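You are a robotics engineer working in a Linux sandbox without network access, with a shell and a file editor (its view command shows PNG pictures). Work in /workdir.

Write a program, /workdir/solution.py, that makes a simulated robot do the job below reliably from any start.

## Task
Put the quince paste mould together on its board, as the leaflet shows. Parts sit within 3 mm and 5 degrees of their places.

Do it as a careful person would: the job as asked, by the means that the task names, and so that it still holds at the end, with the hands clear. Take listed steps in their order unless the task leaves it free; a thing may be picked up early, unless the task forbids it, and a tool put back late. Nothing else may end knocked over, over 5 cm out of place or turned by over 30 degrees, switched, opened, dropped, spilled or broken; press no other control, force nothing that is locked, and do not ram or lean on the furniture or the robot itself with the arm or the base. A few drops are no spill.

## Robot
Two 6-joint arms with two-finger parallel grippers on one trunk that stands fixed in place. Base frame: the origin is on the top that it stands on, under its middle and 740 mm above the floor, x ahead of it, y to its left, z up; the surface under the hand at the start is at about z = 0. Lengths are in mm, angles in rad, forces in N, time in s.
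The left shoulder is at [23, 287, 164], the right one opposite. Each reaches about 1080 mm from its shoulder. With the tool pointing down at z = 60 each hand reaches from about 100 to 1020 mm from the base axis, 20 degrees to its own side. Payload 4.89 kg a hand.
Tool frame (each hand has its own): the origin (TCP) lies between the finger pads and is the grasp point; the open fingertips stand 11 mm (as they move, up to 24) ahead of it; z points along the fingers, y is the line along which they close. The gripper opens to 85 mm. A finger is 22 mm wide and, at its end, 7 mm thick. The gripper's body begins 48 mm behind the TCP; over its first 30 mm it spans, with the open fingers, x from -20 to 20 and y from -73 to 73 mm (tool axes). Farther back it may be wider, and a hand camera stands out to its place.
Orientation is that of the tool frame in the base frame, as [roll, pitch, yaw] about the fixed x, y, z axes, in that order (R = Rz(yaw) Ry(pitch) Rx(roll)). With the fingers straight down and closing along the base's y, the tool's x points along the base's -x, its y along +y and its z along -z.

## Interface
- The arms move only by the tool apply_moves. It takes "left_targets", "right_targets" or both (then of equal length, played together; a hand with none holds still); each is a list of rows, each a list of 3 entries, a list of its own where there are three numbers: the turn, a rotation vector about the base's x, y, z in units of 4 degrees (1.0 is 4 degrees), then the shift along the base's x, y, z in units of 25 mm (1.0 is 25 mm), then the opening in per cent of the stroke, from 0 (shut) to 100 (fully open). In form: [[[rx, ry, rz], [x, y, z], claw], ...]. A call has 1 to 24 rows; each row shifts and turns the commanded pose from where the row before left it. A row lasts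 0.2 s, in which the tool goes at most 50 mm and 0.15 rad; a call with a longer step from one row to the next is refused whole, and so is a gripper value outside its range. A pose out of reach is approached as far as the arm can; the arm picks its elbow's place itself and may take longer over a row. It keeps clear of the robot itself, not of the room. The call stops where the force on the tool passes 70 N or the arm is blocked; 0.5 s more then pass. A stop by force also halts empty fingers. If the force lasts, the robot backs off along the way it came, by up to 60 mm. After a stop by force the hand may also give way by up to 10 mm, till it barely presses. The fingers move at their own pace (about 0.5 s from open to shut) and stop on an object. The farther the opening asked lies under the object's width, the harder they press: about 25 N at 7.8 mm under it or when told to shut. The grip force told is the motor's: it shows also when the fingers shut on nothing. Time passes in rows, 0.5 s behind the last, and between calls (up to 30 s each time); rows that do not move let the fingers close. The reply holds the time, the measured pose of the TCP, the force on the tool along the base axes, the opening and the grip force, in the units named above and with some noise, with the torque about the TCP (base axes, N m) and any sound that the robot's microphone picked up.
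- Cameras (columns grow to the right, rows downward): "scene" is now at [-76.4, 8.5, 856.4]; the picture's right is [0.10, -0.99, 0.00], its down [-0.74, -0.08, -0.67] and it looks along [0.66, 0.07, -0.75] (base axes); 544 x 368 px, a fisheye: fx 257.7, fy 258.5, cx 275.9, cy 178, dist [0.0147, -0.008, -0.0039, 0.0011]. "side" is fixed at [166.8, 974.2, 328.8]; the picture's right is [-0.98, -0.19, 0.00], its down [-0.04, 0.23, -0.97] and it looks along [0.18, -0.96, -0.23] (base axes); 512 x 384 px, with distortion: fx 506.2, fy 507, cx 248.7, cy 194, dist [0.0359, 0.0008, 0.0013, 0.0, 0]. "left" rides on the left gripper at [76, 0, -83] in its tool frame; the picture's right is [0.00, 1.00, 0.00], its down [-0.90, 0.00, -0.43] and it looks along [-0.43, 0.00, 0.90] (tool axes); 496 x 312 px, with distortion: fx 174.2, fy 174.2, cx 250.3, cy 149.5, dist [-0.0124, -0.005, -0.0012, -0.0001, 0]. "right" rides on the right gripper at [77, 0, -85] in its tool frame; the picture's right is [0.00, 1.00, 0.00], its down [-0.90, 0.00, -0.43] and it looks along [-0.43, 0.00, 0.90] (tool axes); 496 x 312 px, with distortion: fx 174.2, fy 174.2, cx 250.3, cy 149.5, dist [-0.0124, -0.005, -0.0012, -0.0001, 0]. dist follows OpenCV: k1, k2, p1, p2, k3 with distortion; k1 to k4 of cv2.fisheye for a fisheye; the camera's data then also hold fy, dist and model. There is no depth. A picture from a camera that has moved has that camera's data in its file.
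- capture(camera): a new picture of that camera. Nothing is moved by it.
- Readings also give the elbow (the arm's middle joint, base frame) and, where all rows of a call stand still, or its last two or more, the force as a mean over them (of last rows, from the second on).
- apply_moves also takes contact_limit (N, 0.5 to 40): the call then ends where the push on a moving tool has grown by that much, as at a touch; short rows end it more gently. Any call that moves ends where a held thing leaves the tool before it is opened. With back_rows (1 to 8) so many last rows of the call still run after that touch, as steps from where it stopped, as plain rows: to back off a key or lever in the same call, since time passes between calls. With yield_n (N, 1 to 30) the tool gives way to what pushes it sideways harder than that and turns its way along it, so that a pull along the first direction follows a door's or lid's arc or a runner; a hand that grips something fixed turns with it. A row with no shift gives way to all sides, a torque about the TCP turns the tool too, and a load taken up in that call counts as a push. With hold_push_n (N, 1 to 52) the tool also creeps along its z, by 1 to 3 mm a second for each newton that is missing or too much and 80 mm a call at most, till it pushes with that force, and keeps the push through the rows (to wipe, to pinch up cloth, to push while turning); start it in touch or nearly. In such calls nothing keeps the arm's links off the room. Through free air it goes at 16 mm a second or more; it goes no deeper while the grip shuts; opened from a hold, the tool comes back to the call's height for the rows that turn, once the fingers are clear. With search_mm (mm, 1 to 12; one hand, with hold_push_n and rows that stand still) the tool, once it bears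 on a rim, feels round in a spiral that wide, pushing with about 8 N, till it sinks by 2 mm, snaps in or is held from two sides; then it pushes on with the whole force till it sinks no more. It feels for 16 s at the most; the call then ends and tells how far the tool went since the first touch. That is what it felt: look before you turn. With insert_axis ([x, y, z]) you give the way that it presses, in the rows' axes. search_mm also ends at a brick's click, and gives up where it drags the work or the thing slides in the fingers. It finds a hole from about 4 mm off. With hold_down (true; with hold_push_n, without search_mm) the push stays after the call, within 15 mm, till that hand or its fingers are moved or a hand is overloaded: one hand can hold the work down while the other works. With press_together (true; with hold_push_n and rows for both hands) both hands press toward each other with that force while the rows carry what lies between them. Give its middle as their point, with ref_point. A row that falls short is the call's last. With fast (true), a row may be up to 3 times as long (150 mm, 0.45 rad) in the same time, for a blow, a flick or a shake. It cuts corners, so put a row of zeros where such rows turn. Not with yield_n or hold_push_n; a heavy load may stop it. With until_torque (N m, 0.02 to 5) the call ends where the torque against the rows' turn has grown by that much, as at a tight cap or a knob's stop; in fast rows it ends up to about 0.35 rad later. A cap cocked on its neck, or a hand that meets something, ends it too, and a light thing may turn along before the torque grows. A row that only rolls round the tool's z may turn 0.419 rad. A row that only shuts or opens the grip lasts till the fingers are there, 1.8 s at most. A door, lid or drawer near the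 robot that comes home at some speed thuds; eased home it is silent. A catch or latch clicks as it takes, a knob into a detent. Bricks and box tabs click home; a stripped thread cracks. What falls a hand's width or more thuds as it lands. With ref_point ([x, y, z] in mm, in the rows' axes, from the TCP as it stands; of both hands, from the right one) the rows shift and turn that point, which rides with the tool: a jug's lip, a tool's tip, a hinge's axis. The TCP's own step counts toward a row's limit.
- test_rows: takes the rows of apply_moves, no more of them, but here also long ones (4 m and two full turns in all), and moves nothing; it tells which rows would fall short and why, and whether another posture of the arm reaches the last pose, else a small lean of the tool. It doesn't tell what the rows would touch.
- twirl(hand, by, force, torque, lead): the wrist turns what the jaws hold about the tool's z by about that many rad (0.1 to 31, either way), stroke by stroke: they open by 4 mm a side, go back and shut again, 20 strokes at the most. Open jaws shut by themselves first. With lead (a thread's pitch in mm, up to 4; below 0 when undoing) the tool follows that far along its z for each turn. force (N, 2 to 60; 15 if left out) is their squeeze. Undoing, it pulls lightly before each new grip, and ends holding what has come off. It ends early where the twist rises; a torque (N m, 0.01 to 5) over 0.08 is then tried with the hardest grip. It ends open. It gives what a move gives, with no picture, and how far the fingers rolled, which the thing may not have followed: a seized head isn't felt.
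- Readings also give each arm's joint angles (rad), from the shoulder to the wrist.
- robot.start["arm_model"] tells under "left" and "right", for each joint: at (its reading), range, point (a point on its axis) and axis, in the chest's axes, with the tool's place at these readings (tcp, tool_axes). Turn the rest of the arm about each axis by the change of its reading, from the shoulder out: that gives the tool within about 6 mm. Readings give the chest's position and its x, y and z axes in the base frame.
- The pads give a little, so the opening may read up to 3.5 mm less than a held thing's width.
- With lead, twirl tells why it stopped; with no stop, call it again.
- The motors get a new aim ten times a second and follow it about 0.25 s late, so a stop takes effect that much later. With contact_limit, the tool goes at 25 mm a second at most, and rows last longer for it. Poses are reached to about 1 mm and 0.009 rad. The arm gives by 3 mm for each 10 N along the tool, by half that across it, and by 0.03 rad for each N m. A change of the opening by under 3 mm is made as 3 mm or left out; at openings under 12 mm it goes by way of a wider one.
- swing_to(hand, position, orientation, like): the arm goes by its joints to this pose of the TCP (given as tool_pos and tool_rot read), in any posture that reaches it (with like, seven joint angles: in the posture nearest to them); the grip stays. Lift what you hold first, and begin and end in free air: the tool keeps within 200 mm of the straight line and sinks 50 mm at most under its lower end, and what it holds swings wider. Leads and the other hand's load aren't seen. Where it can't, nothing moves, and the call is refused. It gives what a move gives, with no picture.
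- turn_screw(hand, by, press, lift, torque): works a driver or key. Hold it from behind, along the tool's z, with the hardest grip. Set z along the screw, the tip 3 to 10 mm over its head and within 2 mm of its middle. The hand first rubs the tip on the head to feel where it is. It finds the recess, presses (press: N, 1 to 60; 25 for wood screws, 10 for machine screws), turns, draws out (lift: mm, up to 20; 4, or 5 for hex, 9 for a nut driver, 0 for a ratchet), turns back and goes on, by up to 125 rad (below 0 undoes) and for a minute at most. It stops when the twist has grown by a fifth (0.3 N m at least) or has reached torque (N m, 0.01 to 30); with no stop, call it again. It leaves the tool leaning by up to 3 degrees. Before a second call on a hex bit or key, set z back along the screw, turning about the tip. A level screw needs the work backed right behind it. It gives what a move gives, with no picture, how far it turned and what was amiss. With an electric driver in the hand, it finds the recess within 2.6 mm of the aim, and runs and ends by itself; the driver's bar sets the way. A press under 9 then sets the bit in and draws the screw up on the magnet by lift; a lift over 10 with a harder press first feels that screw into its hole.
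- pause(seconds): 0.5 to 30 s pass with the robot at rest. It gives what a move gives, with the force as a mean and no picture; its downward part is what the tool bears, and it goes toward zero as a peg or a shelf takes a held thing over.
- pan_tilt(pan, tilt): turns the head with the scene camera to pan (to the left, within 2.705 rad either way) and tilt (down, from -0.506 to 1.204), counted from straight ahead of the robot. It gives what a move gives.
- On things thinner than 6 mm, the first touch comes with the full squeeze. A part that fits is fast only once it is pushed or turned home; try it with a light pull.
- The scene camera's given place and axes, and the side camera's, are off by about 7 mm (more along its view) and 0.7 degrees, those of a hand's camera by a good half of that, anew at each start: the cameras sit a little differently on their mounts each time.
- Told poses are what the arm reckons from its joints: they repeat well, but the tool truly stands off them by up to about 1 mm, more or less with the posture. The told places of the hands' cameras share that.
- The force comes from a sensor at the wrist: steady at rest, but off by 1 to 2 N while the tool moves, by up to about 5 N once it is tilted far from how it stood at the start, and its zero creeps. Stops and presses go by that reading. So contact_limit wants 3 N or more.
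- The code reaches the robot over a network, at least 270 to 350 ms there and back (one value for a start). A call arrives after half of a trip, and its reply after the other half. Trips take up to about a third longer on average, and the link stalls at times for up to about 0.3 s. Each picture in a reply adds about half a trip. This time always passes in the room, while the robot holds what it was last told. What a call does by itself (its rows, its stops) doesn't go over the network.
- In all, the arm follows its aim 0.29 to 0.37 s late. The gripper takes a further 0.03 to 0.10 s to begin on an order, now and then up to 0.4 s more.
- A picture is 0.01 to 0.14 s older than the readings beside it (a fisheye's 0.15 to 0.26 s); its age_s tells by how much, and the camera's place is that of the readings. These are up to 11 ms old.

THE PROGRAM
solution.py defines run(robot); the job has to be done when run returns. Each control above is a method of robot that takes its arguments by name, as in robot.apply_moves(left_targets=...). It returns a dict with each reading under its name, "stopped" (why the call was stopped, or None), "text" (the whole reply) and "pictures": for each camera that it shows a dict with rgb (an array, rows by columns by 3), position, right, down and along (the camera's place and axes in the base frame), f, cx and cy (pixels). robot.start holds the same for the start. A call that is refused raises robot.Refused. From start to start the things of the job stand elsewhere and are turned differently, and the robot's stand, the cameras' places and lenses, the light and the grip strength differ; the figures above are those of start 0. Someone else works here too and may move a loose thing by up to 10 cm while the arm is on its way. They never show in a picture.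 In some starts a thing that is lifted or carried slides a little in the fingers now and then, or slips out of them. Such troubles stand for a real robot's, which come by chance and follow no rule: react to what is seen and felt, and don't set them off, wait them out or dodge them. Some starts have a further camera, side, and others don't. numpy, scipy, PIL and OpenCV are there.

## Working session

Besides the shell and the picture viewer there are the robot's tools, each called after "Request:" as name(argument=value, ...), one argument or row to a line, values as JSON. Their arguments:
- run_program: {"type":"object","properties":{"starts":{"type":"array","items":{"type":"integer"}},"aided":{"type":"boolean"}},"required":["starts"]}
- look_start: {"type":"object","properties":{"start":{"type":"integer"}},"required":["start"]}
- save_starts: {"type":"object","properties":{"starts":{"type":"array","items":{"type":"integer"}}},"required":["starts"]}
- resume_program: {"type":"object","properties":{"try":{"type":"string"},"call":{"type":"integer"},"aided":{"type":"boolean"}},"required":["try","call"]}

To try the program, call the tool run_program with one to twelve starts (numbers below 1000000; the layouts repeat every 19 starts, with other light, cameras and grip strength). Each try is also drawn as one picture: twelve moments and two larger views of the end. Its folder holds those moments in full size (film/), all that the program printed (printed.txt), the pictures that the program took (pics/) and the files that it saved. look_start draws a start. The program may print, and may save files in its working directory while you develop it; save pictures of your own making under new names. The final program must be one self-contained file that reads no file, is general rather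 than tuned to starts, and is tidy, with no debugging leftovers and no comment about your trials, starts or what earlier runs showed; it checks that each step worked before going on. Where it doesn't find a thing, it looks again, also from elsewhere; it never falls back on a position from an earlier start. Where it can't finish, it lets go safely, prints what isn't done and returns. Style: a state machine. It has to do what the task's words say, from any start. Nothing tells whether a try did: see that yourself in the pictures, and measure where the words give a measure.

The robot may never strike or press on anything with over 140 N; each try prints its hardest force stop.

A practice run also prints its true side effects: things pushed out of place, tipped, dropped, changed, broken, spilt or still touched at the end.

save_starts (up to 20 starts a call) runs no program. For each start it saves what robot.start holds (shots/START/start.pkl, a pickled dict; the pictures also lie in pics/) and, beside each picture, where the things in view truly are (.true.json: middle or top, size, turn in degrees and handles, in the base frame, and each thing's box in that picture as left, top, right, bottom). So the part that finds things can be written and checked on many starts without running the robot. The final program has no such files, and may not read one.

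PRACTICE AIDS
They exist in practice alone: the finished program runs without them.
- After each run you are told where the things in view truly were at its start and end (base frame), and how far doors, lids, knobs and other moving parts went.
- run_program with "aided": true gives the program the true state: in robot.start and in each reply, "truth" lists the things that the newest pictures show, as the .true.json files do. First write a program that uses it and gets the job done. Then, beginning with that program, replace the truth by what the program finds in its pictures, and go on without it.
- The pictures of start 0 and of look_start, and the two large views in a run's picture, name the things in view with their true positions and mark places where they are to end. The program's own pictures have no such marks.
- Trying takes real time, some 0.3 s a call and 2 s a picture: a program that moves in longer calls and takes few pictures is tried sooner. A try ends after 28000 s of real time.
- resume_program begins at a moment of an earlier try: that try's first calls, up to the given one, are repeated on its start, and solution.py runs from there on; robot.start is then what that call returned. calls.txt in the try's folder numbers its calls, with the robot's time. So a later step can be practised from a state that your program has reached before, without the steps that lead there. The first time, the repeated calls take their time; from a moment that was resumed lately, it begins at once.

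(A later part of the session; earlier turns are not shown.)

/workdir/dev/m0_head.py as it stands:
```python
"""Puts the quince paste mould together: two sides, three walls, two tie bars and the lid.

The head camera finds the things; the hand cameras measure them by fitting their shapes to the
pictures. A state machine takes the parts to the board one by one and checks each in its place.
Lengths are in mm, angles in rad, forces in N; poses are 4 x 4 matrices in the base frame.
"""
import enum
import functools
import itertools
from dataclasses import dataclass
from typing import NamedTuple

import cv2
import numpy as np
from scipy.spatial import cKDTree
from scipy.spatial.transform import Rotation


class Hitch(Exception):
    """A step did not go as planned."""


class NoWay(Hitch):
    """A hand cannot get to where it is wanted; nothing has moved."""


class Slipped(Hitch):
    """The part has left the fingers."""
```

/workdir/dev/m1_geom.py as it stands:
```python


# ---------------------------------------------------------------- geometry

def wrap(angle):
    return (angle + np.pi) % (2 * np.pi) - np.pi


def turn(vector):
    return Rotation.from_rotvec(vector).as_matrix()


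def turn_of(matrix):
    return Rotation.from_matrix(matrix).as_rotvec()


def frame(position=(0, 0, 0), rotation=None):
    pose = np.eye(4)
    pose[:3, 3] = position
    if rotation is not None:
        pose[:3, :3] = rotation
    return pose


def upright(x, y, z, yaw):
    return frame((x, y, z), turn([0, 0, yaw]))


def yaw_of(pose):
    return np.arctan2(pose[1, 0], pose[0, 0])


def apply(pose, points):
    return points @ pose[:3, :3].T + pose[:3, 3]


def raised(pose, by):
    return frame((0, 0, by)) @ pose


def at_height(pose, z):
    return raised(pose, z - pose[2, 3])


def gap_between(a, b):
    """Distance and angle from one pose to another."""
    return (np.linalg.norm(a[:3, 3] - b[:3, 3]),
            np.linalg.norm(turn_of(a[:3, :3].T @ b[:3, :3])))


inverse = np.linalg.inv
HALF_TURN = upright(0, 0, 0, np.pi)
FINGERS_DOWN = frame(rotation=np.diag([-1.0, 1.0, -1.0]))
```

```bash
cd /workdir; cat runs/019_start41/log.txt | cut -c1-220 | head -220; cat dev/caps.py; cat dev/vt.py
```

```text
0 SURVEY
19   cap 0 scene
19   leaflet n=1 v=1 c=0.74 e=0.75 m=3927 x=363 at [608.1 -56.5 132.6] d [17.9  5.5  3.2 -0.  -1.7  3. ] 
19   board n=1 v=1 c=0.87 e=0.78 m=3662 x=475 at [328.6  -4.1  17. ] d [-0.5  2.5  0.   0.   0.   1.6] 
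19   long_rack n=1 v=1 c=0.80 e=0.81 m=2647 x=454 at [397.1 347.1  41. ] d [0.7 5.3 0.  0.  0.  0.6] 
19   lid n=1 v=1 c=0.71 e=0.90 m=964 x=141 at [608.4 315.6  19. ] d [-1.6 -2.4  0.   0.   0.  -1.3] err [21.4 -0.4  0. ] tilt 0
19   short_rack n=1 v=1 c=0.73 e=0.89 m=1483 x=287 at [ 223.4 -261.5   36.5] d [ 1.7  0.2  0.   0.   0.  -1.2] 
19   bar n=1 v=1 c=0.61 e=0.80 m=426 x=89 at [473.4   9.6  21. ] d [0.5 0.3 0.  0.  0.  0. ] err [19.4 -3.4  0. ] tilt 0
19   bar n=1 v=1 c=0.40 e=0.87 m=278 x=68 at [ 481.2 -370.2   21. ] d [-3.2 -2.3 -0.   0.   0.  -2. ] err [24.2 -8.2  0. ] tilt 0
19 CHOOSE
19   plan left 2.0 top True w 12.0 [  0.    0.   60.4 180.    0.    0. ] tilt 0 lean 0
31   cap 1 left
31   board n=1 v=1 c=0.74 e=0.54 m=8871 x=834 at [331.    2.2  17. ] d [ 6.2 -2.6  0.   0.   0.  -2. ] 
31   board n=1 v=1 c=0.74 e=0.54 m=8873 x=834 at [331.    2.2  17. ] d [ 6.2 -2.6  0.   0.   0.  -2. ] 
35   cap 2 left
40   cap 3 left
44   cap 4 left
47   cap 5 left
57   cap 6 left
57   leaflet n=1 v=6 c=0.67 e=0.30 m=62189 x=859 at [608.4 -53.8 132.6] d [ 3.8 -1.9 -1.1 -0.  -0.2  0.3] 
57   leaflet n=2 v=6 c=0.69 e=0.66 m=71534 x=760 at [591.7 -39.5 132.6] d [-10.8 -15.7  -9.1   0.   -0.4   0.7] 
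57   board n=1 v=6 c=0.75 e=0.47 m=78520 x=4510 at [323.4   7.7  17. ] d [ 0.6 -0.   0.   0.   0.   0. ] 
57   board n=1 v=6 c=0.75 e=0.47 m=78545 x=4510 at [323.4   7.7  17. ] d [ 0.6 -0.   0.   0.   0.   0. ] 
57   long_rack n=1 v=6 c=0.13 e=0.37 m=700 x=1313 at [399.6 353.4  41. ] d [ 0.  -0.2  0.   0.   0.  -0.3] 
57   long_rack n=2 v=6 c=0.74 e=0.73 m=12332 x=1424 at [373.6 355.3  41. ] d [ 8.9 24.3  0.   0.   0.   0.5] 
57   lid n=1 v=6 c=0.43 e=0.39 m=893 x=248 at [612.2 329.   19. ] d [ 7.3 -0.5  0.   0.   0.   0.6] err [25.2 13.   0. ] tilt 0
57   lid n=2 v=6 c=0.63 e=0.66 m=2550 x=352 at [585.1 332.8  19. ] d [   7.1   26.9    0.    -0.    -0.  -179.3] err [-1.9 16.8  0. ] tilt 0
57   short_rack n=1 v=6 c=0.29 e=0.34 m=2940 x=1049 at [ 223.2 -259.7   36.5] d [ 1.6  4.8 -0.   0.   0.   0.9] 
57   short_rack n=2 v=6 c=0.88 e=0.82 m=10399 x=952 at [ 205.2 -264.5   36.5] d [18.3 13.1  0.   0.   0.   1.7] 
57   bar n=1 v=6 c=-0.05 e=0.32 m=-1355 x=898 at [477.8  17.   21. ] d [ 0.5 -2.2  0.   0.   0.  -1. ] err [23.8  4.   0. ] tilt 0
57   bar n=2 v=6 c=0.83 e=0.54 m=8037 x=948 at [454.7  17.4  21. ] d [ 7.9 19.6 -0.   0.   0.   1.9] err [0.7 4.4 0. ] tilt 0
57   bar n=1 v=6 c=-0.05 e=0.48 m=-171 x=414 at [ 483.6 -365.6   21. ] d [ 1.3 -1.1  0.   0.   0.   1.4] err [26.6 -3.6  0. ] tilt 0
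57   bar n=2 v=6 c=0.76 e=0.76 m=3059 x=440 at [ 467.9 -369.8   21. ] d [ -6.4 -15.5  -0.    0.    0.    0.5] err [10.9 -7.8  0. ] tilt 0
57   mount left [ 2.4  0.5 -9.3 -0.8 -1.  -1.6] board [323.4   7.1   0.    0.    0.   91.1]
57   cpu 11.8
57 CHOOSE
57   plan left 2.0 top True w 12.0 [  0.    0.   60.4 180.    0.    0. ] tilt 0 lean 0
57 INSPECT
78   cap 7 left
82   cap 8 left
82   leaflet n=1 v=2 c=0.55 e=0.44 m=6027 x=313 at [591.3 -46.7 132.6] d [ 7.2 -0.7 -0.4 -0.  -0.   0. ] 
82   leaflet n=2 v=2 c=0.72 e=0.73 m=7749 x=298 at [609.3 -51.1 132.6] d [14.8 14.5  8.4 -0.  -0.7  1.3] 
82   board n=1 v=2 c=0.71 e=0.67 m=8788 x=707 at [319.9   9.9  17. ] d [2.9 3.4 0.  0.  0.  0.2] 
82   board n=1 v=2 c=0.71 e=0.67 m=8700 x=643 at [319.6  10.   17. ] d [ 2.9  3.8  0.   0.   0.  -0. ] 
82   long_rack n=1 v=2 c=0.37 e=0.41 m=7306 x=1929 at [373.1 352.3  41. ] d [-2.7  1.4  0.   0.   0.   0.6] 
82   long_rack n=2 v=2 c=0.86 e=0.66 m=20709 x=1872 at [384.8 351.3  41. ] d [-7.  -9.6  0.   0.   0.   0.5] 
82   lid n=1 v=2 c=0.52 e=0.53 m=3725 x=513 at [582.  327.2  19. ] d [ 5.9 -2.3  0.   0.   0.  -0.4] err [-5.  11.2  0. ] tilt 0
82   lid n=1 v=2 c=0.78 e=0.45 m=5087 x=494 at [596.7 325.1  19. ] d [ 6.1 12.5  0.   0.   0.   0.7] err [9.7 9.1 0. ] tilt 0
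82   bar n=1 v=2 c=-0.10 e=0.27 m=-640 x=363 at [453.3  16.1  21. ] d [-0.7  1.8  0.   0.   0.   4.3] err [-0.7  3.1  0. ] tilt 0
82   bar n=2 v=2 c=0.72 e=0.76 m=1426 x=240 at [468.    3.7  21. ] d [-17.4  -7.9   0.    0.    0.  177.5] err [14.  -9.3  0. ] tilt 0
82   side n=1 v=2 c=0.77 e=0.79 m=6120 x=515 at [353.9 341.7  46.5] d [-0.7  0.6 -0.5  0.3  0.5 -0.2] err [ 1.9 -1.3 -0.5] tilt 0
82   plan left 2.0 top True w 12.0 [  0.    0.   60.4 180.    0.    0. ] tilt 0 lean 0
82 PICK
89   cap 9 left
89   side n=1 v=1 c=0.74 e=0.43 m=2824 x=295 at [356.6 341.7  46.7] d [-0.9 -2.3  0.2  0.5  0.2  0.3] err [ 4.6 -1.3 -0.3] tilt 0
89   side n=1 v=3 c=0.71 e=0.50 m=7817 x=896 at [354.5 343.   50.9] d [ 3.2  2.7  4.3  1.8 -2.2 -1.1] err [2.5 0.  3.9] tilt 0
99 INSERT
105   cap 10 left
105   side n=1 v=1 c=0.21 e=0.42 m=1091 x=126 at [278.1   9.2  82.7] d [ 0.   0.3 -0.  -0.  -0.   0. ] err [-0.9 -0.8  7.7] tilt 2
105   side n=5 v=1 c=0.27 e=0.25 m=1053 x=141 at [277.9   9.9  67.1] d [  0.7   0.4 -12.7   0.   -0.1   0. ] err [-1.1 -0.1 -7.9] tilt 2
105 HITCH Hitch('the side sits askew in the fingers') ['insert:1090', 'measure_hold:1285']
105 BACK_OFF
112   move {'contact_limit': 6} stopped in row 7 (left hand): the force on the tool changed by as much as was asked; the commanded pose now lies on the row's line, as far along as the tool got [220.2 -21.   67.5] [1.1, -
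115 SEARCH
119   cap 11 left
122   cap 12 left
126   cap 13 left
130   cap 14 left
130   leaflet n=1 v=4 c=0.63 e=0.50 m=30878 x=741 at [603.6 -56.7 132.6] d [ 5.9 -5.3 -3.1 -0.  -0.4  0.6] 
130   leaflet n=1 v=4 c=0.64 e=0.78 m=33309 x=731 at [597.4 -49.7 132.6] d [ -4.2 -10.1  -5.8  -0.    0.6  -1.1] 
130   board n=1 v=4 c=0.82 e=0.42 m=34332 x=2887 at [323.    4.1  17. ] d [-5.9 -3.3  0.   0.   0.  -0.4] 
130   board n=1 v=4 c=0.80 e=0.50 m=34786 x=2881 at [324.7   4.5  17. ] d [-5.6 -5.1  0.   0.   0.   0.6] 
130   long_rack n=1 v=4 c=0.80 e=0.40 m=9395 x=1134 at [380.5 353.9  41. ] d [ 3.8  3.3  0.   0.   0.  -2.4] 
130   long_rack n=1 v=4 c=0.83 e=0.61 m=11553 x=1135 at [376.6 353.1  41. ] d [4.1 7.3 0.  0.  0.  1. ] 
130   lid n=1 v=4 c=0.49 e=0.59 m=319 x=77 at [585.5 330.5  19. ] d [ -4.  -11.7   0.    0.    0.    1.5] err [-1.5 14.5  0. ] tilt 0
130   lid n=1 v=4 c=0.55 e=0.67 m=392 x=84 at [584.3 320.6  19. ] d [  5.9 -11.7   0.    0.    0.    1.4] err [-2.7  4.6  0. ] tilt 0
130   short_rack n=1 v=4 c=0.89 e=0.63 m=14976 x=1546 at [ 208.4 -263.3   36.5] d [-3.  -1.7  0.   0.   0.   0.6] 
130   short_rack n=1 v=4 c=0.89 e=0.63 m=14966 x=1546 at [ 208.5 -262.9   36.5] d [-3.  -2.2  0.   0.   0.   0.6] 
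130   bar n=1 v=4 c=0.42 e=0.40 m=1637 x=604 at [466.9   3.3  21. ] d [ 0.1 -1.2  0.   0.   0.   1.4] err [12.9 -9.7  0. ] tilt 0
130   bar n=2 v=4 c=0.76 e=0.65 m=4201 x=589 at [453.   16.7  21. ] d [ -16.9  -10.5   -0.    -0.    -0.  -179.3] err [-1.   3.7  0. ] tilt 0
130   bar n=1 v=4 c=0.58 e=0.73 m=1087 x=251 at [ 470.1 -365.1   21. ] d [-1.9  4.9  0.   0.   0.   0.4] err [13.1 -3.1  0. ] tilt 0
130   bar n=1 v=4 c=0.59 e=0.73 m=1093 x=251 at [ 470.1 -365.1   21. ] d [-1.9  4.8  0.   0.   0.   0.4] err [13.1 -3.1  0. ] tilt 0
130   side n=8 v=4 c=0.74 e=0.68 m=8965 x=1346 at [220.1 -19.9  39.8] d [-22.2  64.4 -15.1   1.1   1.6   1. ] err [-0.9  0.1  4.8] tilt 0
130   side n=4 v=4 c=0.74 e=0.71 m=9317 x=1348 at [220.3 -19.6  40.6] d [-0.  -0.1  0.8  0.1  0.3  0.1] err [-0.7  0.4  5.6] tilt 0
130   cpu 8.6
130 CHOOSE
130   plan left 1.4 top True w 12.0 [  0.    0.   60.4   0.  180.    0. ] tilt 2 lean 0
130 INSPECT
146   cap 15 left
157   cap 16 left
157   leaflet n=1 v=2 c=0.78 e=0.72 m=7404 x=202 at [601.9 -46.1 132.6] d [-4.2  4.2  2.4  0.   0.4 -0.6] 
157   leaflet n=1 v=2 c=0.78 e=0.72 m=7407 x=202 at [601.9 -46.1 132.6] d [-4.2  4.2  2.4 -0.   0.4 -0.6] 
157   board n=1 v=2 c=0.90 e=0.57 m=28889 x=1127 at [321.2   4.9  17. ] d [ 0.6  3.5  0.   0.   0.  -0.4] 
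157   board n=1 v=2 c=0.91 e=0.58 m=29005 x=1118 at [321.3  -2.1  17. ] d [-6.5  3.6  0.   0.   0.  -0.4] 
157   long_rack n=1 v=2 c=0.25 e=0.62 m=141 x=55 at [378.3 360.7  41. ] d [ 6.8 -3.9  0.   0.   0.  -1.9] 
157   long_rack n=2 v=2 c=0.25 e=0.63 m=144 x=55 at [378.2 360.8  41. ] d [ 6.8 -3.9  0.   0.   0.  -1.9] 
157   lid n=1 v=2 c=0.33 e=0.33 m=227 x=120 at [588.3 322.5  19. ] d [-2.3  3.8  0.   0.   0.  -2.7] err [1.3 6.5 0. ] tilt 0
157   lid n=2 v=2 c=0.85 e=0.82 m=922 x=101 at [607.2 351.7  19. ] d [-33.1  19.9   0.    0.    0.  176.5] err [20.2 35.7  0. ] tilt 0
157   short_rack n=1 v=2 c=0.92 e=0.94 m=7205 x=407 at [ 207.1 -260.5   36.5] d [ 1.8 -2.1  0.   0.   0.  -0.4] 
157   short_rack n=1 v=2 c=0.92 e=0.94 m=7205 x=407 at [ 207.1 -260.5   36.5] d [ 1.8 -2.1  0.   0.   0.  -0.4] 
157   bar n=1 v=2 c=0.48 e=0.58 m=1338 x=206 at [447.7  19.3  21. ] d [ 4.1  4.3  0.   0.   0.  -0.3] err [-6.3  6.3  0. ] tilt 0
157   bar n=1 v=2 c=0.48 e=0.58 m=1338 x=206 at [447.7  19.3  21. ] d [ 4.1  4.3  0.   0.   0.  -0.3] err [-6.3  6.3  0. ] tilt 0
157   side n=1 v=2 c=0.71 e=0.78 m=6033 x=689 at [218.6 -21.9  40.6] d [-2.1  1.7 -0.1 -0.   0.   0. ] err [-2.4 -1.9  5.6] tilt 0
157   side n=1 v=2 c=0.71 e=0.78 m=6032 x=689 at [218.6 -21.8  40.6] d [-2.1  1.8 -0.1 -0.   0.   0.1] err [-2.4 -1.8  5.6] tilt 0
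157   side n=1 v=2 c=0.74 e=0.86 m=6361 x=684 at [218.1 -22.6  37.1] d [ 0.3 -0.2 -3.5 -1.1 -1.6 -0.3] err [-2.9 -2.6  2.1] tilt 0
157   plan left 1.3 top True w 12.0 [  0.    0.   60.4   0.  180.    0. ] tilt 0 lean 0
157 PICK
164   cap 17 left
164   side n=1 v=1 c=0.35 e=0.37 m=1157 x=324 at [219.9 -20.9  34.6] d [ 1.6 -1.6 -0.4  0.4 -0.  -0.4] err [-1.1 -0.9 -0.4] tilt 0
164 HITCH Hitch('the side is not where it was') ['pick:1048']
164 BACK_OFF
167 SEARCH
171   cap 18 left
181   cap 19 left
184   cap 20 left
189   cap 21 left
189   leaflet n=1 v=4 c=0.67 e=0.82 m=27468 x=483 at [597.4 -48.1 132.6] d [ 1.9 -4.  -2.3 -0.  -0.1  0.1] 
189   leaflet n=1 v=4 c=0.67 e=0.87 m=27900 x=510 at [596.4 -35.8 132.6] d [-10.4  -4.2  -2.4   0.   -0.1   0.1] 
189   board n=1 v=4 c=0.89 e=0.42 m=42895 x=2589 at [324.    1.6  17. ] d [ 3.7 -2.7  0.   0.   0.  -0.6] 
189   board n=1 v=4 c=0.89 e=0.42 m=42596 x=2592 at [324.5   1.7  17. ] d [ 3.8 -3.3  0.   0.   0.  -0.5] 
189   long_rack n=1 v=4 c=0.75 e=0.84 m=3575 x=424 at [375.8 367.7  41. ] d [14.2 -3.7  0.   0.   0.  -1.8] 
189   long_rack n=1 v=4 c=0.75 e=0.84 m=3582 x=423 at [375.8 368.   41. ] d [14.5 -3.7  0.   0.   0.  -1.8] 
189   lid n=1 v=4 c=0.86 e=0.80 m=928 x=96 at [598.2 343.6  19. ] d [-9.4  7.7  0.   0.   0.  -0.1] err [11.2 27.6  0. ] tilt 0
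189   lid n=1 v=4 c=0.86 e=0.80 m=928 x=96 at [598.2 343.6  19. ] d [-9.4  7.7 -0.   0.   0.  -0.1] err [11.2 27.6  0. ] tilt 0
189   short_rack n=1 v=4 c=0.86 e=0.68 m=12344 x=1150 at [ 208.4 -259.7   36.5] d [-1.2 -1.   0.   0.   0.  -0.1] 
189   short_rack n=1 v=4 c=0.86 e=0.68 m=12329 x=1150 at [ 208.4 -259.7   36.5] d [-1.2 -1.   0.   0.   0.  -0.1] 
189   bar n=1 v=4 c=0.66 e=0.46 m=1930 x=369 at [450.4  14.6  21. ] d [-5.3 -1.2  0.   0.   0.   4. ] err [-3.6  1.6  0. ] tilt 0
189   bar n=1 v=4 c=0.77 e=0.58 m=2614 x=351 at [453.8  15.7  21. ] d [-5.3 -4.7  0.   0.   0.  -0.2] err [-0.2  2.7  0. ] tilt 0
189   side n=8 v=4 c=0.75 e=0.72 m=9162 x=1520 at [218.4 -23.7  34. ] d [-24.7  65.5 -20.9   0.8   1.2   1.7] err [-2.6 -3.7 -1. ] tilt 0
189   side n=4 v=4 c=0.75 e=0.72 m=9156 x=1519 at [218.4 -24.   33.7] d [-0.2 -0.  -0.4  0.  -0.2  0. ] err [-2.6 -4.  -1.3] tilt 0
189   cpu 7.7
189 CHOOSE
189   plan left 1.4 top True w 12.0 [-12.    0.   60.4 180.    0.    0. ] tilt 1 lean 0
189 INSPECT
202   cap 22 left
207   cap 23 left
207   leaflet n=1 v=2 c=0.57 e=0.55 m=13432 x=336 at [593.2 -31.2 132.6] d [-6.4 -2.5 -1.4  0.   0.6 -1.1] 
207   leaflet n=1 v=2 c=0.58 e=0.66 m=14149 x=328 at [589.2 -31.6 132.6] d [-4.4 -6.  -3.5 -0.  -0.1  0.3] 
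207   board n=1 v=2 c=0.81 e=0.41 m=21958 x=1303 at [324.8  -0.8  17. ] d [-2.5 -0.2  0.   0.   0.   0.4] 
207   board n=1 v=2 c=0.81 e=0.41 m=21941 x=1312 at [324.8  -0.9  17. ] d [-2.7 -0.2  0.   0.   0.   0.5] 
207   long_rack n=1 v=2 c=0.89 e=0.83 m=7802 x=524 at [370.2 360.3  41. ] d [-5.9  7.4  0.   0.   0.   2.1] 
207   long_rack n=1 v=2 c=0.89 e=0.83 m=7753 x=523 at [369.2 363.7  41. ] d [-2.4  7.5  0.   0.   0.   2. ] 
207   bar n=1 v=2 c=0.82 e=0.55 m=3476 x=380 at [454.9  16.9  21. ] d [ 0.8 -1.4  0.   0.   0.  -0. ] err [0.9 3.9 0. ] tilt 0
207   bar n=1 v=2 c=0.82 e=0.56 m=3476 x=380 at [454.9  16.9  21. ] d [ 0.8 -1.4  0.   0.   0.  -0. ] err [0.9 3.9 0. ] tilt 0
207   bar n=1 v=2 c=0.65 e=0.85 m=758 x=152 at [ 468.8 -362.9   21. ] d [-2.4  0.7 -0.   0.   0.  -0.5] err [11.8 -0.9  0. ] tilt 0
207   bar n=1 v=2 c=0.65 e=0.85 m=781 x=160 at [ 468.9 -363.    21. ] d [-2.3  0.6  0.   0.   0.  -0.5] err [11.9 -1.   0. ] tilt 0
207   side n=1 v=2 c=0.75 e=0.82 m=6600 x=701 at [220.8 -22.2  33.7] d [ 1.8 -2.4  0.1  0.  -0.  -0.1] err [-0.2 -2.2 -1.3] tilt 0
207   side n=1 v=2 c=0.76 e=0.84 m=6667 x=695 at [220.7 -20.5  33.7] d [ 3.4 -2.4  0.1  0.  -0.  -0.2] err [-0.3 -0.5 -1.3] tilt 0
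207   side n=1 v=2 c=0.76 e=0.83 m=6694 x=702 at [220.6 -20.4  34.9] d [ 0.5 -0.1  1.3 -0.3 -0.6  0.1] err [-0.4 -0.4 -0.1] tilt 0
207   plan left 1.3 top True w 12.0 [-12.    0.   60.4 180.    0.    0. ] tilt 0 lean 0
207 PICK
212   cap 24 left
212   side n=1 v=1 c=0.39 e=0.32 m=1263 x=292 at [221.8 -19.7  34.6] d [ 1.  -2.1 -0.4 -1.4 -0.6 -0.1] err [ 0.8  0.3 -0.4] tilt 0
212 HITCH Hitch('the side is not where it was') ['pick:1048']
212 BACK_OFF
216 SEARCH
220   cap 25 left
223   cap 26 left
227   cap 27 left
231   cap 28 left
231   leaflet n=1 v=4 c=0.63 e=0.49 m=33004 x=780 at [588.5 -31.2 132.6] d [-0.3 -0.6 -0.3  0.  -0.1  0.1] 
231   leaflet n=1 v=4 c=0.63 e=0.49 m=33015 x=780 at [588.5 -31.2 132.6] d [-0.3 -0.6 -0.3  0.  -0.1  0.1] 
231   board n=1 v=4 c=0.79 e=0.48 m=34398 x=2878 at [324.9   4.1  17. ] d [ 5.  -0.2  0.   0.   0.   0.3] 
231   board n=1 v=4 c=0.79 e=0.48 m=34381 x=2878 at [324.9   4.1  17. ] d [ 5.  -0.2  0.   0.   0.   0.3] 
231   long_rack n=1 v=4 c=0.81 e=0.56 m=10876 x=1149 at [370.7 363.7  41. ] d [-0.4 -1.4  0.   0.   0.  -2.5] 
231   long_rack n=1 v=4 c=0.81 e=0.55 m=10853 x=1149 at [370.5 363.4  41. ] d [-0.7 -1.2  0.   0.   0.  -2.6] 
231   lid n=1 v=4 c=0.35 e=0.67 m=341 x=102 at [586.2 342.4  19. ] d [-3.  11.7  0.   0.   0.   1.5] err [-0.8 26.4  0. ] tilt 0
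231   lid n=1 v=4 c=0.35 e=0.68 m=350 x=101 at [586.2 342.   19. ] d [-3.4 11.6 -0.   0.   0.   1.6] err [-0.8 26.   0. ] tilt 0
231   short_rack n=1 v=4 c=0.89 e=0.63 m=14908 x=1555 at [ 208.7 -262.7   36.5] d [-0.8  2.9  0.   0.   0.   0.2] 
231   short_rack n=1 v=4 c=0.89 e=0.64 m=14978 x=1551 at [ 208.6 -263.1   36.5] d [-0.7  3.3  0.   0.   0.   0.4] 
231   bar n=1 v=4 c=0.76 e=0.61 m=4057 x=590 at [453.3  16.7  21. ] d [0.3 1.5 0.  0.  0.  0.3] err [-0.7  3.7  0. ] tilt 0
231   bar n=1 v=4 c=0.76 e=0.61 m=4060 x=590 at [453.3  16.7  21. ] d [0.3 1.5 0.  0.  0.  0.3] err [-0.7  3.7  0. ] tilt 0
231   bar n=1 v=4 c=0.58 e=0.71 m=1105 x=270 at [ 469.6 -364.1   21. ] d [ 1.3 -0.2  0.   0.   0.   0. ] err [12.6 -2.1  0. ] tilt 0
231   bar n=1 v=4 c=0.58 e=0.71 m=1105 x=270 at [ 469.6 -364.1   21. ] d [ 1.3 -0.2  0.   0.   0.   0. ] err [12.6 -2.1  0. ] tilt 0
231   side n=8 v=4 c=0.74 e=0.69 m=9118 x=1348 at [220.3 -20.   41.9] d [-22.9  64.1 -13.    0.8   2.8   1.4] err [-0.7  0.   6.9] tilt 0
231   side n=4 v=4 c=0.74 e=0.69 m=9040 x=1343 at [220.1 -19.7  40.5] d [ 0.7  0.3 -1.4  0.3 -0.6 -0. ] err [-0.9  0.3  5.5] tilt 0
231   cpu 8.0
231 CHOOSE
231   plan left 1.5 top True w 12.0 [ 12.    0.   60.4 180.    0.    0. ] tilt 3 lean 0
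231 INSPECT
247   cap 29 left
258   cap 30 left
258   leaflet n=1 v=2 c=0.72 e=0.59 m=7656 x=202 at [594.8 -35.8 132.6] d [ 5.5  4.6  2.6  0.  -0.4  0.6] 
258   leaflet n=1 v=2 c=0.78 e=0.91 m=8307 x=213 at [600.7 -32.  132.6] d [ 0.7  9.9  5.7  0.   0.2 -0.4] 
258   board n=1 v=2 c=0.90 e=0.55 m=28810 x=1127 at [321.    4.6  17. ] d [ 0.7  3.9  0.   0.   0.  -0.2] 
258   board n=1 v=2 c=0.91 e=0.57 m=28990 x=1124 at [321.1  -1.8  17. ] d [-5.8  3.9  0.   0.   0.  -0.2] 
258   lid n=1 v=2 c=0.86 e=0.63 m=813 x=101 at [592.6 342.9  19. ] d [ 1.7 -6.2  0.   0.   0.  -0.3] err [ 5.6 26.9  0. ] tilt 0
258   lid n=1 v=2 c=0.87 e=0.81 m=942 x=103 at [605.4 351.5  19. ] d [ 11.9 -17.7   0.    0.    0.   -0. ] err [18.4 35.5  0. ] tilt 0
258   short_rack n=1 v=2 c=0.92 e=0.93 m=7014 x=406 at [ 206.9 -260.4   36.5] d [ 2.2 -2.4  0.   0.   0.  -0.4] 
258   short_rack n=1 v=2 c=0.92 e=0.93 m=7015 x=406 at [ 206.9 -260.4   36.5] d [ 2.2 -2.4  0.   0.   0.  -0.4] 
258   bar n=1 v=2 c=0.48 e=0.56 m=1294 x=203 at [447.4  19.1  21. ] d [ 4.1  4.9  0.   0.   0.  -0.1] err [-6.6  6.1  0. ] tilt 0
258   bar n=1 v=2 c=0.74 e=0.45 m=1756 x=216 at [456.2  18.4  21. ] d [ 0.8 -3.3  0.   0.   0.   7. ] err [2.2 5.4 0. ] tilt 0
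258   side n=1 v=2 c=0.71 e=0.77 m=6008 x=695 at [218.5 -21.6  40.5] d [-1.8  1.7 -0.1 -0.   0.   0. ] err [-2.5 -1.6  5.5] tilt 0
258   side n=1 v=2 c=0.71 e=0.77 m=6024 x=695 at [218.5 -21.7  40.5] d [-1.9  1.7 -0.1  0.  -0.  -0. ] err [-2.5 -1.7  5.5] tilt 0
258   side n=1 v=2 c=0.73 e=0.86 m=6416 x=697 at [218.  -22.6  37.7] d [ 0.3 -0.1 -2.8 -0.9 -1.9 -0.3] err [-3.  -2.6  2.7] tilt 0
258   plan left 1.3 top True w 12.0 [ 12.    0.   60.4 180.    0.    0. ] tilt 0 lean 0
258 PICK
270   cap 31 left
270   side n=1 v=1 c=-0.49 e=0.41 m=-2156 x=354 at [215.1 -23.5  35.1] d [-0.7  3.1  0.1  0.2 -0.   0.3] err [-5.9 -3.5  0.1] tilt 0
270 HITCH Hitch('the side is not where it was') ['pick:1048']
270 BACK_OFF
274 SEARCH
278   cap 32 left
280   cap 33 left
285   cap 34 left
288   cap 35 left
288   leaflet n=1 v=4 c=0.64 e=0.74 m=32856 x=799 at [596.  -35.8 132.6] d [ 3.7 -4.3 -2.5 -0.  -0.1  0.2] 
288   leaflet n=1 v=4 c=0.63 e=0.60 m=32458 x=788 at [592.3 -31.1 132.6] d [-2.9 -7.1 -4.1 -0.   0.6 -1. ] 
288   board n=1 v=4 c=0.80 e=0.46 m=34090 x=2875 at [324.8   3.4  17. ] d [ 5.1 -3.8  0.   0.   0.   0.3] 
288   board n=1 v=4 c=0.80 e=0.48 m=34294 x=2875 at [324.9   4.3  17. ] d [ 6.  -4.   0.   0.   0.   0.4] 
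288   long_rack n=1 v=4 c=0.81 e=0.56 m=10686 x=1143 at [371.5 364.2  41. ] d [-0.2 -2.3  0.   0.   0.  -1.6] 
288   long_rack n=1 v=4 c=0.81 e=0.56 m=10696 x=1142 at [371.4 363.7  41. ] d [-0.7 -2.1  0.   0.   0.  -1.8] 
288   lid n=1 v=4 c=0.01 e=0.29 m=-72 x=58 at [611.6 350.7  19. ] d [ 0.1 -6.3  0.   0.   0.  -0.8] err [24.6 34.7  0. ] tilt 0
288   lid n=2 v=4 c=0.54 e=0.67 m=398 x=92 at [582.7 319.4  19. ] d [-34.8  18.3   0.    0.    0.    0.6] err [-4.3  3.4  0. ] tilt 0
288   short_rack n=1 v=4 c=0.89 e=0.61 m=14786 x=1555 at [ 208.5 -262.7   36.5] d [-2.   2.  -0.   0.   0.   0.6] 
288   short_rack n=1 v=4 c=0.89 e=0.62 m=14879 x=1553 at [ 208.5 -263.1   36.5] d [-2.1  2.4  0.   0.   0.   0.6] 
288   bar n=1 v=4 c=0.76 e=0.56 m=3888 x=590 at [453.4  16.7  21. ] d [-0.4  3.3  0.   0.   0.  -5.4] err [-0.6  3.7  0. ] tilt 0
288   bar n=1 v=4 c=0.76 e=0.62 m=4096 x=591 at [453.2  16.5  21. ] d [-0.5  3.6  0.   0.   0.  -6.5] err [-0.8  3.5  0. ] tilt 0
288   bar n=1 v=4 c=0.57 e=0.73 m=1041 x=246 at [ 469.8 -364.7   21. ] d [ 1.8 -0.5  0.   0.   0.   0.4] err [12.8 -2.7  0. ] tilt 0
288   bar n=1 v=4 c=0.58 e=0.73 m=1049 x=246 at [ 469.9 -364.9   21. ] d [ 2.  -0.6  0.   0.   0.   0.5] err [12.9 -2.9  0. ] tilt 0
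import sys,pickle,glob,cv2,numpy as np
def caps(run): 
    for f in sorted(glob.glob(f'/workdir/runs/{run}/cap*.pkl')):
        c=pickle.load(open(f,'rb')); c['id']=run+':'+f[-7:-4]; yield c
def cap(i):
    run,n=i.split(':'); c=pickle.load(open(f'/workdir/runs/{run}/cap{int(n):03d}.pkl','rb')); c['id']=i; return c
def sheet(ims,cols,out='/workdir/v/a.png'):
    h=max(i.shape[0] for i in ims);w=max(i.shape[1] for i in ims); rows=(len(ims)+cols-1)//cols
    W=np.zeros((rows*h,cols*w,3),np.uint8)
    for k,i in enumerate(ims): W[k//cols*h:k//cols*h+i.shape[0],k%cols*w:k%cols*w+i.shape[1]]=i
    cv2.imwrite(out,W)
def label(im,t): cv2.putText(im,t,(5,15),0,0.5,(0,255,255),1); return im
def show(c,sc=1):
    im=c['rgb'][:,:,::-1]
    if c['cam']!='scene': im=im[::-1,::-1]
    return label(cv2.resize(np.ascontiguousarray(im),None,fx=sc,fy=sc,interpolation=cv2.INTER_CUBIC),c['id']+' '+c['tag'])
if __name__=='__main__':
    if len(sys.argv)==2:
        print(' | '.join(c['id'][-3:]+' '+c['tag'] for c in caps(sys.argv[1])))
    else: sheet([show(cap(i),float(sys.argv[1])) for i in sys.argv[3:]],int(sys.argv[2]))
import sys,os,time
exec(''.join(open('/workdir/dev/'+f).read() for f in ('m0_head.py','m1_geom.py','m2_parts.py','m3_vision.py')),globals())
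from caps import *
NAMES={'mould side':'side','cross wall':'wall','dark tie bar':'bar','mould lid':'lid','mould board':'board','leaflet':'leaflet','long rack':'long_rack','short rack':'short_rack'}
def tool(c,h=None):
    h=h or c['cam']; return frame(c[h+'_tool_pos'],Rotation.from_euler('xyz',c[h+'_tool_rot']).as_matrix())
def view(c,mount=np.eye(4)):
    return View(c,mount,tool(c),c[c['cam']+'_width']) if c['cam'] in('left','right') else View(c,mount)
def truth(c):
    out=[]
    for x in c['truth']:
        if x['name'] in NAMES:
            p=upright(*x['centre'][:2],x['foot_top_z'][0],np.radians(x['yaw']))
            if x['name']=='leaflet': p=p@frame((0,-94,0))@LEAFLET_LEAN
            th=Thing(NAMES[x['name']],p); th.raw=x; out.append(th)
    return out
import json
LAY=json.load(open('/workdir/dev/layouts.json'))
def board_truth(run):
    n=int(run.split('start')[1])%19
    for t in LAY[str(n)]:
        if t[0]=='mould board': return upright(t[1],t[2],0,-np.pi/2)
    return {10:upright(260,50,0,-np.pi/2)}.get(n)
def draw(v,things,sc=2,others=(),flip=True,text='',mask=True,crop=None):
    im=cv2.resize(np.ascontiguousarray(v.rgb[:,:,::-1]).astype(np.uint8),None,fx=sc,fy=sc,interpolation=cv2.INTER_CUBIC)
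    im=(255*(im/255.)**.75).astype(np.uint8)
    if mask:
        m=cv2.resize(v.open,None,fx=sc,fy=sc,interpolation=cv2.INTER_NEAREST); im[(m==0)]=im[m==0]//2+np.uint8([0,40,0])
    for t in things:
        o=v.outline(t,[x for x in list(things)+list(others) if x is not t])
        if not len(o[0]): continue
        for p,r in zip((v.project(apply(t.pose,o[0]))+.5)*sc-.5,o[2]): cv2.circle(im,tuple(np.round(p*8).astype(int)),8,(0,255,0) if r>.11 else (255,0,255),-1,cv2.LINE_AA,3)
    if crop: im=im[crop[1]*sc:crop[3]*sc,crop[0]*sc:crop[2]*sc]
    if flip and v.rgb.shape[1]==496: im=im[::-1,::-1]
    return label(np.ascontiguousarray(im),text)
MS=(4,4,4,.008,.008,.008)
np.set_printoptions(precision=2,suppress=True,linewidth=170)
def six(T): return np.r_[T[:3,3],np.degrees(turn_of(T[:3,:3]))]
def rview(c): return view(c,c['mount'][c['cam']]) if c['cam']!='scene' else view(c)
def rthings(c): return [Thing(k,p,tuple(Seat(*x) for x in l)) for k,p,l,_ in c['things']]
def rpart(c): return [i for i,t in enumerate(c['things']) if t[3]]
def rtable(c): a,b=c['table']; return np.mgrid[a[0]:b[0]+1:10,a[1]:b[1]+1:10,0:1].reshape(3,-1).T
def zoom(v,th,others,half=45,sc=6,things=None):
    x,y=v.project(th.middle).astype(int); x=np.clip(x,half,v.rgb.shape[1]-half); y=np.clip(y,half,v.rgb.shape[0]-half)
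    return draw(v,things or [th],sc,others,crop=(x-half,y-half,x+half,y+half))
```

```bash
cd /workdir; for r in runs/018* runs/019*; do echo $r; grep -B30 " mount " $r/log.txt | grep -E " mount |board n=" | cut -c1-130; done; cat dev/t9.py | head -50
```

```text
runs/018_start40
18   board n=1 v=1 c=0.89 e=0.89 m=4075 x=478 at [316.4   2.7  17. ] d [ 0.7 -1.2  0.   0.   0.  -0. ] 
30   board n=1 v=1 c=0.95 e=0.88 m=13168 x=847 at [311.1   0.6  17. ] d [-2.1  5.3  0.   0.   0.  -0. ] 
30   board n=1 v=1 c=0.95 e=0.88 m=13172 x=847 at [311.1   0.6  17. ] d [-2.1  5.3  0.   0.   0.  -0. ] 
56   mount left [-3.4  1.  -1.  -0.1  0.3  0.1] board [309.7  -0.6   0.    0.    0.   90.1]
357   board n=1 v=1 c=0.91 e=0.89 m=26881 x=897 at [309.9  -0.5  45. ] d [ 0.6 -0.2  0.   0.   0.  -0. ] 
374   board n=1 v=2 c=0.90 e=0.85 m=32277 x=2332 at [309.9  -0.4  45. ] d [ 0.1  0.   0.   0.   0.  -0. ] 
391   board n=1 v=1 c=0.84 e=0.82 m=10387 x=1370 at [307.8  -2.9  54. ] d [-2.5  2.1  0.   0.   0.  -0.1] 
391   board n=1 v=1 c=0.84 e=0.82 m=10368 x=1364 at [307.8  -3.   54. ] d [-2.6  2.1  0.   0.   0.  -0.1] 
418   mount right [-1.6  0.6  1.5 -0.4 -0.1 -0.1] board [310.3   0.7   0.    0.    0.   90. ]
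runs/019_start38
17   board n=1 v=1 c=0.87 e=0.76 m=3457 x=464 at [366.4  51.7  17. ] d [ 4.8  1.3  0.   0.   0.  -0.1] 
27   board n=1 v=1 c=0.84 e=0.32 m=8967 x=852 at [365.9  47.4  17. ] d [-4.2  0.4  0.   0.   0.  -3.7] 
27   board n=1 v=1 c=0.84 e=0.31 m=8957 x=852 at [365.6  47.5  17. ] d [-4.2  0.7  0.   0.   0.  -3.8] 
54   mount left [ 1.1 -1.8 -1.4  0.2  0.1  0.1] board [360.4  50.7   0.    0.    0.   90.1]
99   board n=1 v=1 c=0.93 e=0.84 m=21562 x=361 at [360.3  50.7  17. ] d [ 0.   0.1 -0.   0.   0.   0. ] 
116   board n=1 v=2 c=0.88 e=0.87 m=24160 x=1095 at [360.1  50.4  17. ] d [-0.3  0.2  0.   0.   0.  -0.1] 
159   mount right [-0.1  3.2  7.9  0.   0.1 -0.1] board [360.  51.   0.   0.   0.  90.]
runs/019_start39
runs/019_start41
19   board n=1 v=1 c=0.87 e=0.78 m=3662 x=475 at [328.6  -4.1  17. ] d [-0.5  2.5  0.   0.   0.   1.6] 
31   board n=1 v=1 c=0.74 e=0.54 m=8871 x=834 at [331.    2.2  17. ] d [ 6.2 -2.6  0.   0.   0.  -2. ] 
31   board n=1 v=1 c=0.74 e=0.54 m=8873 x=834 at [331.    2.2  17. ] d [ 6.2 -2.6  0.   0.   0.  -2. ] 
57   board n=1 v=6 c=0.75 e=0.47 m=78520 x=4510 at [323.4   7.7  17. ] d [ 0.6 -0.   0.   0.   0.   0. ] 
57   board n=1 v=6 c=0.75 e=0.47 m=78545 x=4510 at [323.4   7.7  17. ] d [ 0.6 -0.   0.   0.   0.   0. ] 
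57   mount left [ 2.4  0.5 -9.3 -0.8 -1.  -1.6] board [323.4   7.1   0.    0.    0.   91.1]
316   board n=1 v=1 c=0.75 e=0.53 m=8716 x=823 at [324.5  -5.3  17. ] d [-9.6  0.7  0.   0.   0.  -2.1] 
316   board n=1 v=1 c=0.75 e=0.53 m=8715 x=823 at [324.5  -5.3  17. ] d [-9.5  0.7  0.   0.   0.  -2.1] 
342   board n=1 v=6 c=0.79 e=0.55 m=85980 x=4558 at [325.  -1.  17.] d [ 0.  -0.2  0.   0.   0.  -0.1] 
342   board n=1 v=6 c=0.79 e=0.55 m=85982 x=4558 at [325.  -1.  17.] d [ 0.  -0.2  0.   0.   0.  -0.1] 
342   mount right [-4.  -4.4 -6.3 -0.3  2.4 -5.8] board [324.8  -1.1   0.    0.    0.   96. ]
runs/019_start42
18   board n=1 v=1 c=0.85 e=0.80 m=3774 x=483 at [302.9 -45.4  17. ] d [-0.6 -2.3  0.   0.   0.   1.7] 
30   board n=1 v=1 c=0.96 e=0.93 m=13273 x=830 at [305.3 -39.   17. ] d [-6.3  2.7  0.   0.   0.  -2.4] 
30   board n=1 v=1 c=0.96 e=0.93 m=13269 x=830 at [305.3 -38.9  17. ] d [-6.3  2.7  0.   0.   0.  -2.4] 
56   mount left [ 0.3 -0.8 -0.9  0.3  0.7 -0. ] board [309.5 -50.2   0.    0.    0.  -89.8]
runs/019_start43
19   board n=1 v=1 c=0.82 e=0.82 m=3528 x=478 at [356.6 -98.9  17. ] d [-1.8 -2.8  0.   0.   0.  -0. ] 
32   board n=1 v=1 c=0.92 e=0.76 m=11988 x=833 at [355.5 -92.2  17. ] d [ 6.7  0.9  0.   0.   0.  -1.5] 
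32   board n=1 v=1 c=0.92 e=0.75 m=11987 x=833 at [355.5 -92.3  17. ] d [ 6.7  0.9  0.   0.   0.  -1.5] 
57   mount left [ 4.4  2.3 -7.8 -0.5  0.2 -0.2] board [361.3 -98.8   0.    0.    0.   90.3]
195   board n=1 v=1 c=0.90 e=0.90 m=24209 x=970 at [361.9 -99.1  45. ] d [ 0.5 -0.6  0.   0.   0.  -0. ] 
213   board n=1 v=2 c=0.91 e=0.87 m=36924 x=2434 at [361.9 -98.9  45. ] d [ 0.1  0.1  0.   0.   0.  -0.1] 
230   board n=1 v=1 c=0.85 e=0.80 m=10184 x=1198 at [ 358.6 -107.7   45. ] d [-8.8  3.3  0.   0.   0.  -0.5] 
230   board n=1 v=1 c=0.85 e=0.82 m=10333 x=1196 at [ 358.4 -108.5   45. ] d [-9.5  3.5  0.   0.   0.  -0.6] 
256   mount right [ 0.1  5.1  7.1 -0.4 -0.  -0.3] board [359.1 -99.7   0.    0.    0.   90. ]
runs/019_start44
22   board n=1 v=1 c=0.90 e=0.95 m=4748 x=505 at [210.8 -12.5  17. ] d [3.9 4.  0.  0.  0.  0.9] 
33   board n=1 v=1 c=0.61 e=0.84 m=8929 x=844 at [208.3 -11.1  17. ] d [ 1.4  2.5  0.   0.   0.  -1.2] 
33   board n=1 v=1 c=0.61 e=0.84 m=8929 x=844 at [208.3 -11.1  17. ] d [ 1.4  2.5  0.   0.   0.  -1.2] 
61   mount left [-0.2  3.   5.1  0.1  0.4 -0.2] board [209.8   0.6   0.    0.    0.   90.3]
runs/019_start45
16   board n=1 v=1 c=0.83 e=0.77 m=3591 x=482 at [303.8  -0.8  17. ] d [-1.   0.8  0.   0.   0.   0.7] 
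28   board n=1 v=1 c=0.73 e=0.45 m=8214 x=838 at [299.3   2.   17. ] d [ 2.9  4.4  0.   0.   0.  -0.7] 
28   board n=1 v=1 c=0.73 e=0.45 m=8213 x=838 at [299.3   2.   17. ] d [ 2.9  4.4  0.   0.   0.  -0.7] 
51   board n=1 v=6 c=0.83 e=0.66 m=91706 x=4820 at [302.7   7.5  17. ] d [0.1 0.  0.  0.  0.  0. ] 
51   board n=1 v=6 c=0.83 e=0.66 m=91718 x=4817 at [302.7   7.4  17. ] d [0.1 0.  0.  0.  0.  0. ] 
51   mount left [  3.2  -3.8 -10.3   0.2  -0.2   0.1] board [302.7   7.4  -0.    0.    0.   90. ]
109   board n=1 v=1 c=0.69 e=0.44 m=7885 x=856 at [296.2  12.8  17. ] d [ 4.5  4.5  0.   0.   0.  -0.5] 
109   board n=1 v=1 c=0.74 e=0.50 m=8496 x=823 at [296.1  -1.3  17. ] d [-9.7  4.6  0.   0.   0.  -0.4] 
133   board n=1 v=6 c=0.87 e=0.49 m=89973 x=4577 at [302.2   1.7  17. ] d [-0.5  0.1  0.   0.   0.   0. ] 
133   board n=1 v=6 c=0.87 e=0.49 m=89984 x=4577 at [302.2   1.7  17. ] d [-0.5  0.1  0.   0.   0.   0. ] 
133   mount right [25.7 -3.5 -8.5 -0.3 -4.4 -2.1] board [302.3   2.2   0.    0.    0.   89.6]
runs/019_start46
19   board n=1 v=1 c=0.80 e=0.73 m=3204 x=467 at [353.3 -44.5  17. ] d [ 0.4 -2.1  0.   0.   0.  -0.5] 
31   board n=1 v=1 c=0.97 e=0.93 m=13342 x=827 at [356.6 -38.6  17. ] d [-5.9  3.2  0.   0.   0.   0.5] 
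31   board n=1 v=1 c=0.97 e=0.93 m=13351 x=827 at [356.6 -38.6  17. ] d [-5.9  3.2  0.   0.   0.   0.5] 
56   mount left [1.7 0.2 1.  0.2 0.3 0.3] board [360.7 -51.4   0.   -0.   -0.  -90.2]
runs/019_start47
runs/019_start48
16   board n=1 v=1 c=0.88 e=0.87 m=4220 x=493 at [263.   49.4  17. ] d [-1.3 -4.5  0.   0.   0.   1. ] 
27   board n=1 v=1 c=0.94 e=0.78 m=12475 x=847 at [260.8  48.6  17. ] d [ 0.8 -2.1  0.   0.   0.   0.5] 
27   board n=1 v=1 c=0.94 e=0.78 m=12480 x=847 at [260.8  48.6  17. ] d [ 0.8 -2.1  0.   0.   0.   0.5] 
52   mount left [-2.  -0.5 -6.8  0.3  0.  -0.1] board [259.3  50.9   0.   -0.   -0.  -90. ]
335   board n=1 v=1 c=0.89 e=0.87 m=24439 x=883 at [260.2  50.6  45. ] d [ 0.8  0.6 -0.   0.   0.   0.1] 
351   board n=1 v=2 c=0.88 e=0.84 m=29967 x=2286 at [259.9  50.8  45. ] d [-0.2 -0.3 -0.   0.   0.  -0.1] 
396   mount right [ 1.1  2.  -4.9 -0.3 -0.1  0.1] board [260.1  50.5   0.   -0.   -0.  -90.1]
runs/019_start49
16   board n=1 v=1 c=0.89 e=0.86 m=4177 x=490 at [270.9  39.2  17. ] d [-2.1  2.   0.   0.   0.  -1.6] 
28   board n=1 v=1 c=0.68 e=0.44 m=7694 x=840 at [270.6  40.   17. ] d [ 0.7  0.3 -0.   0.   0.   0.5] 
28   board n=1 v=1 c=0.68 e=0.44 m=7693 x=840 at [270.6  40.   17. ] d [0.7 0.3 0.  0.  0.  0.5] 
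52   board n=1 v=6 c=0.90 e=0.52 m=90501 x=4831 at [264.8  47.   17. ] d [ 0.2  0.1  0.   0.   0.  -0. ] 
52   board n=1 v=6 c=0.90 e=0.52 m=90493 x=4829 at [264.8  47.3  17. ] d [ 0.6  0.1  0.   0.   0.  -0. ] 
52   mount left [ 14.1  -2.9 -17.2  -0.5  -1.6  -3.2] board [264.9  46.8   0.    0.    0.   91.3]
152   board n=1 v=1 c=0.85 e=0.34 m=9140 x=850 at [268.8  48.1  17. ] d [1.9 0.6 0.  0.  0.  2.5] 
152   board n=1 v=1 c=0.96 e=0.89 m=13262 x=850 at [262.1  48.2  17. ] d [ 2.2  7.2 -0.   0.   0.  -1.6] 
177   mount right [ 2.8  4.1  1.5  0.3 -0.1 -0.2] board [260.   50.2   0.    0.    0.   90. ]
runs/019_start51
21   board n=1 v=1 c=0.89 e=0.78 m=3739 x=477 at [315.9 -97.8  17. ] d [-5.2 -0.9  0.   0.   0.   0.4] 
34   board n=1 v=1 c=0.90 e=0.34 m=9839 x=856 at [ 316.4 -103.5   17. ] d [-5.7 -0.5  0.   0.   0.   3.4] 
34   board n=1 v=1 c=0.97 e=0.88 m=13468 x=855 at [ 308.4 -104.1   17. ] d [-6.3  7.6  0.   0.   0.  -0.9] 
58   mount left [ 1.8 -0.4  7.2  0.3  0.1 -0.3] board [ 310.5 -100.9    0.     0.     0.    90.2]
204   board n=1 v=1 c=0.89 e=0.88 m=27600 x=993 at [ 310.3 -100.7   45. ] d [-0.4  0.   0.   0.   0.   0.1] 
240   board n=1 v=2 c=0.91 e=0.80 m=40098 x=2695 at [ 310.1 -101.2   45. ] d [-0.4  0.2  0.   0.   0.  -0.2] 
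257   board n=1 v=1 c=0.86 e=0.84 m=10705 x=1228 at [ 312.7 -104.2   45. ] d [-3.  -2.6  0.   0.   0.  -0.1] 
257   board n=1 v=1 c=0.86 e=0.83 m=10693 x=1228 at [ 312.8 -104.1   45. ] d [-3.  -2.6  0.   0.   0.  -0.1] 
282   mount right [ 1.8  0.7  3.  -0.4  0.1  0.1] board [ 310.2 -100.1    0.     0.     0.    89.8]
from shapefit import *
ims=[]
for run in RUNS[:9]:
    al=list(caps(run)); ts=[t for c in al for t in truth(c) if t.kind=='leaflet']
    if not ts: continue
    th=ts[0]; p0=th.pose.copy()
    cs=[c for c in al if c['tag'].split()[0] in('cal','done')]
    vs=[mview(c) for c in cs]
    align(th,vs,[],(8,8,8,.04,0,.02),reaches=(8,6,4,3,2,2))
    print(run,th.raw['size'],six(inverse(p0)@th.pose),th.pose[2,3])
    if run in RUNS[2:4]: ims+=[draw(v,[th],1) for v in vs[:6]]
sheet(ims,4)
```

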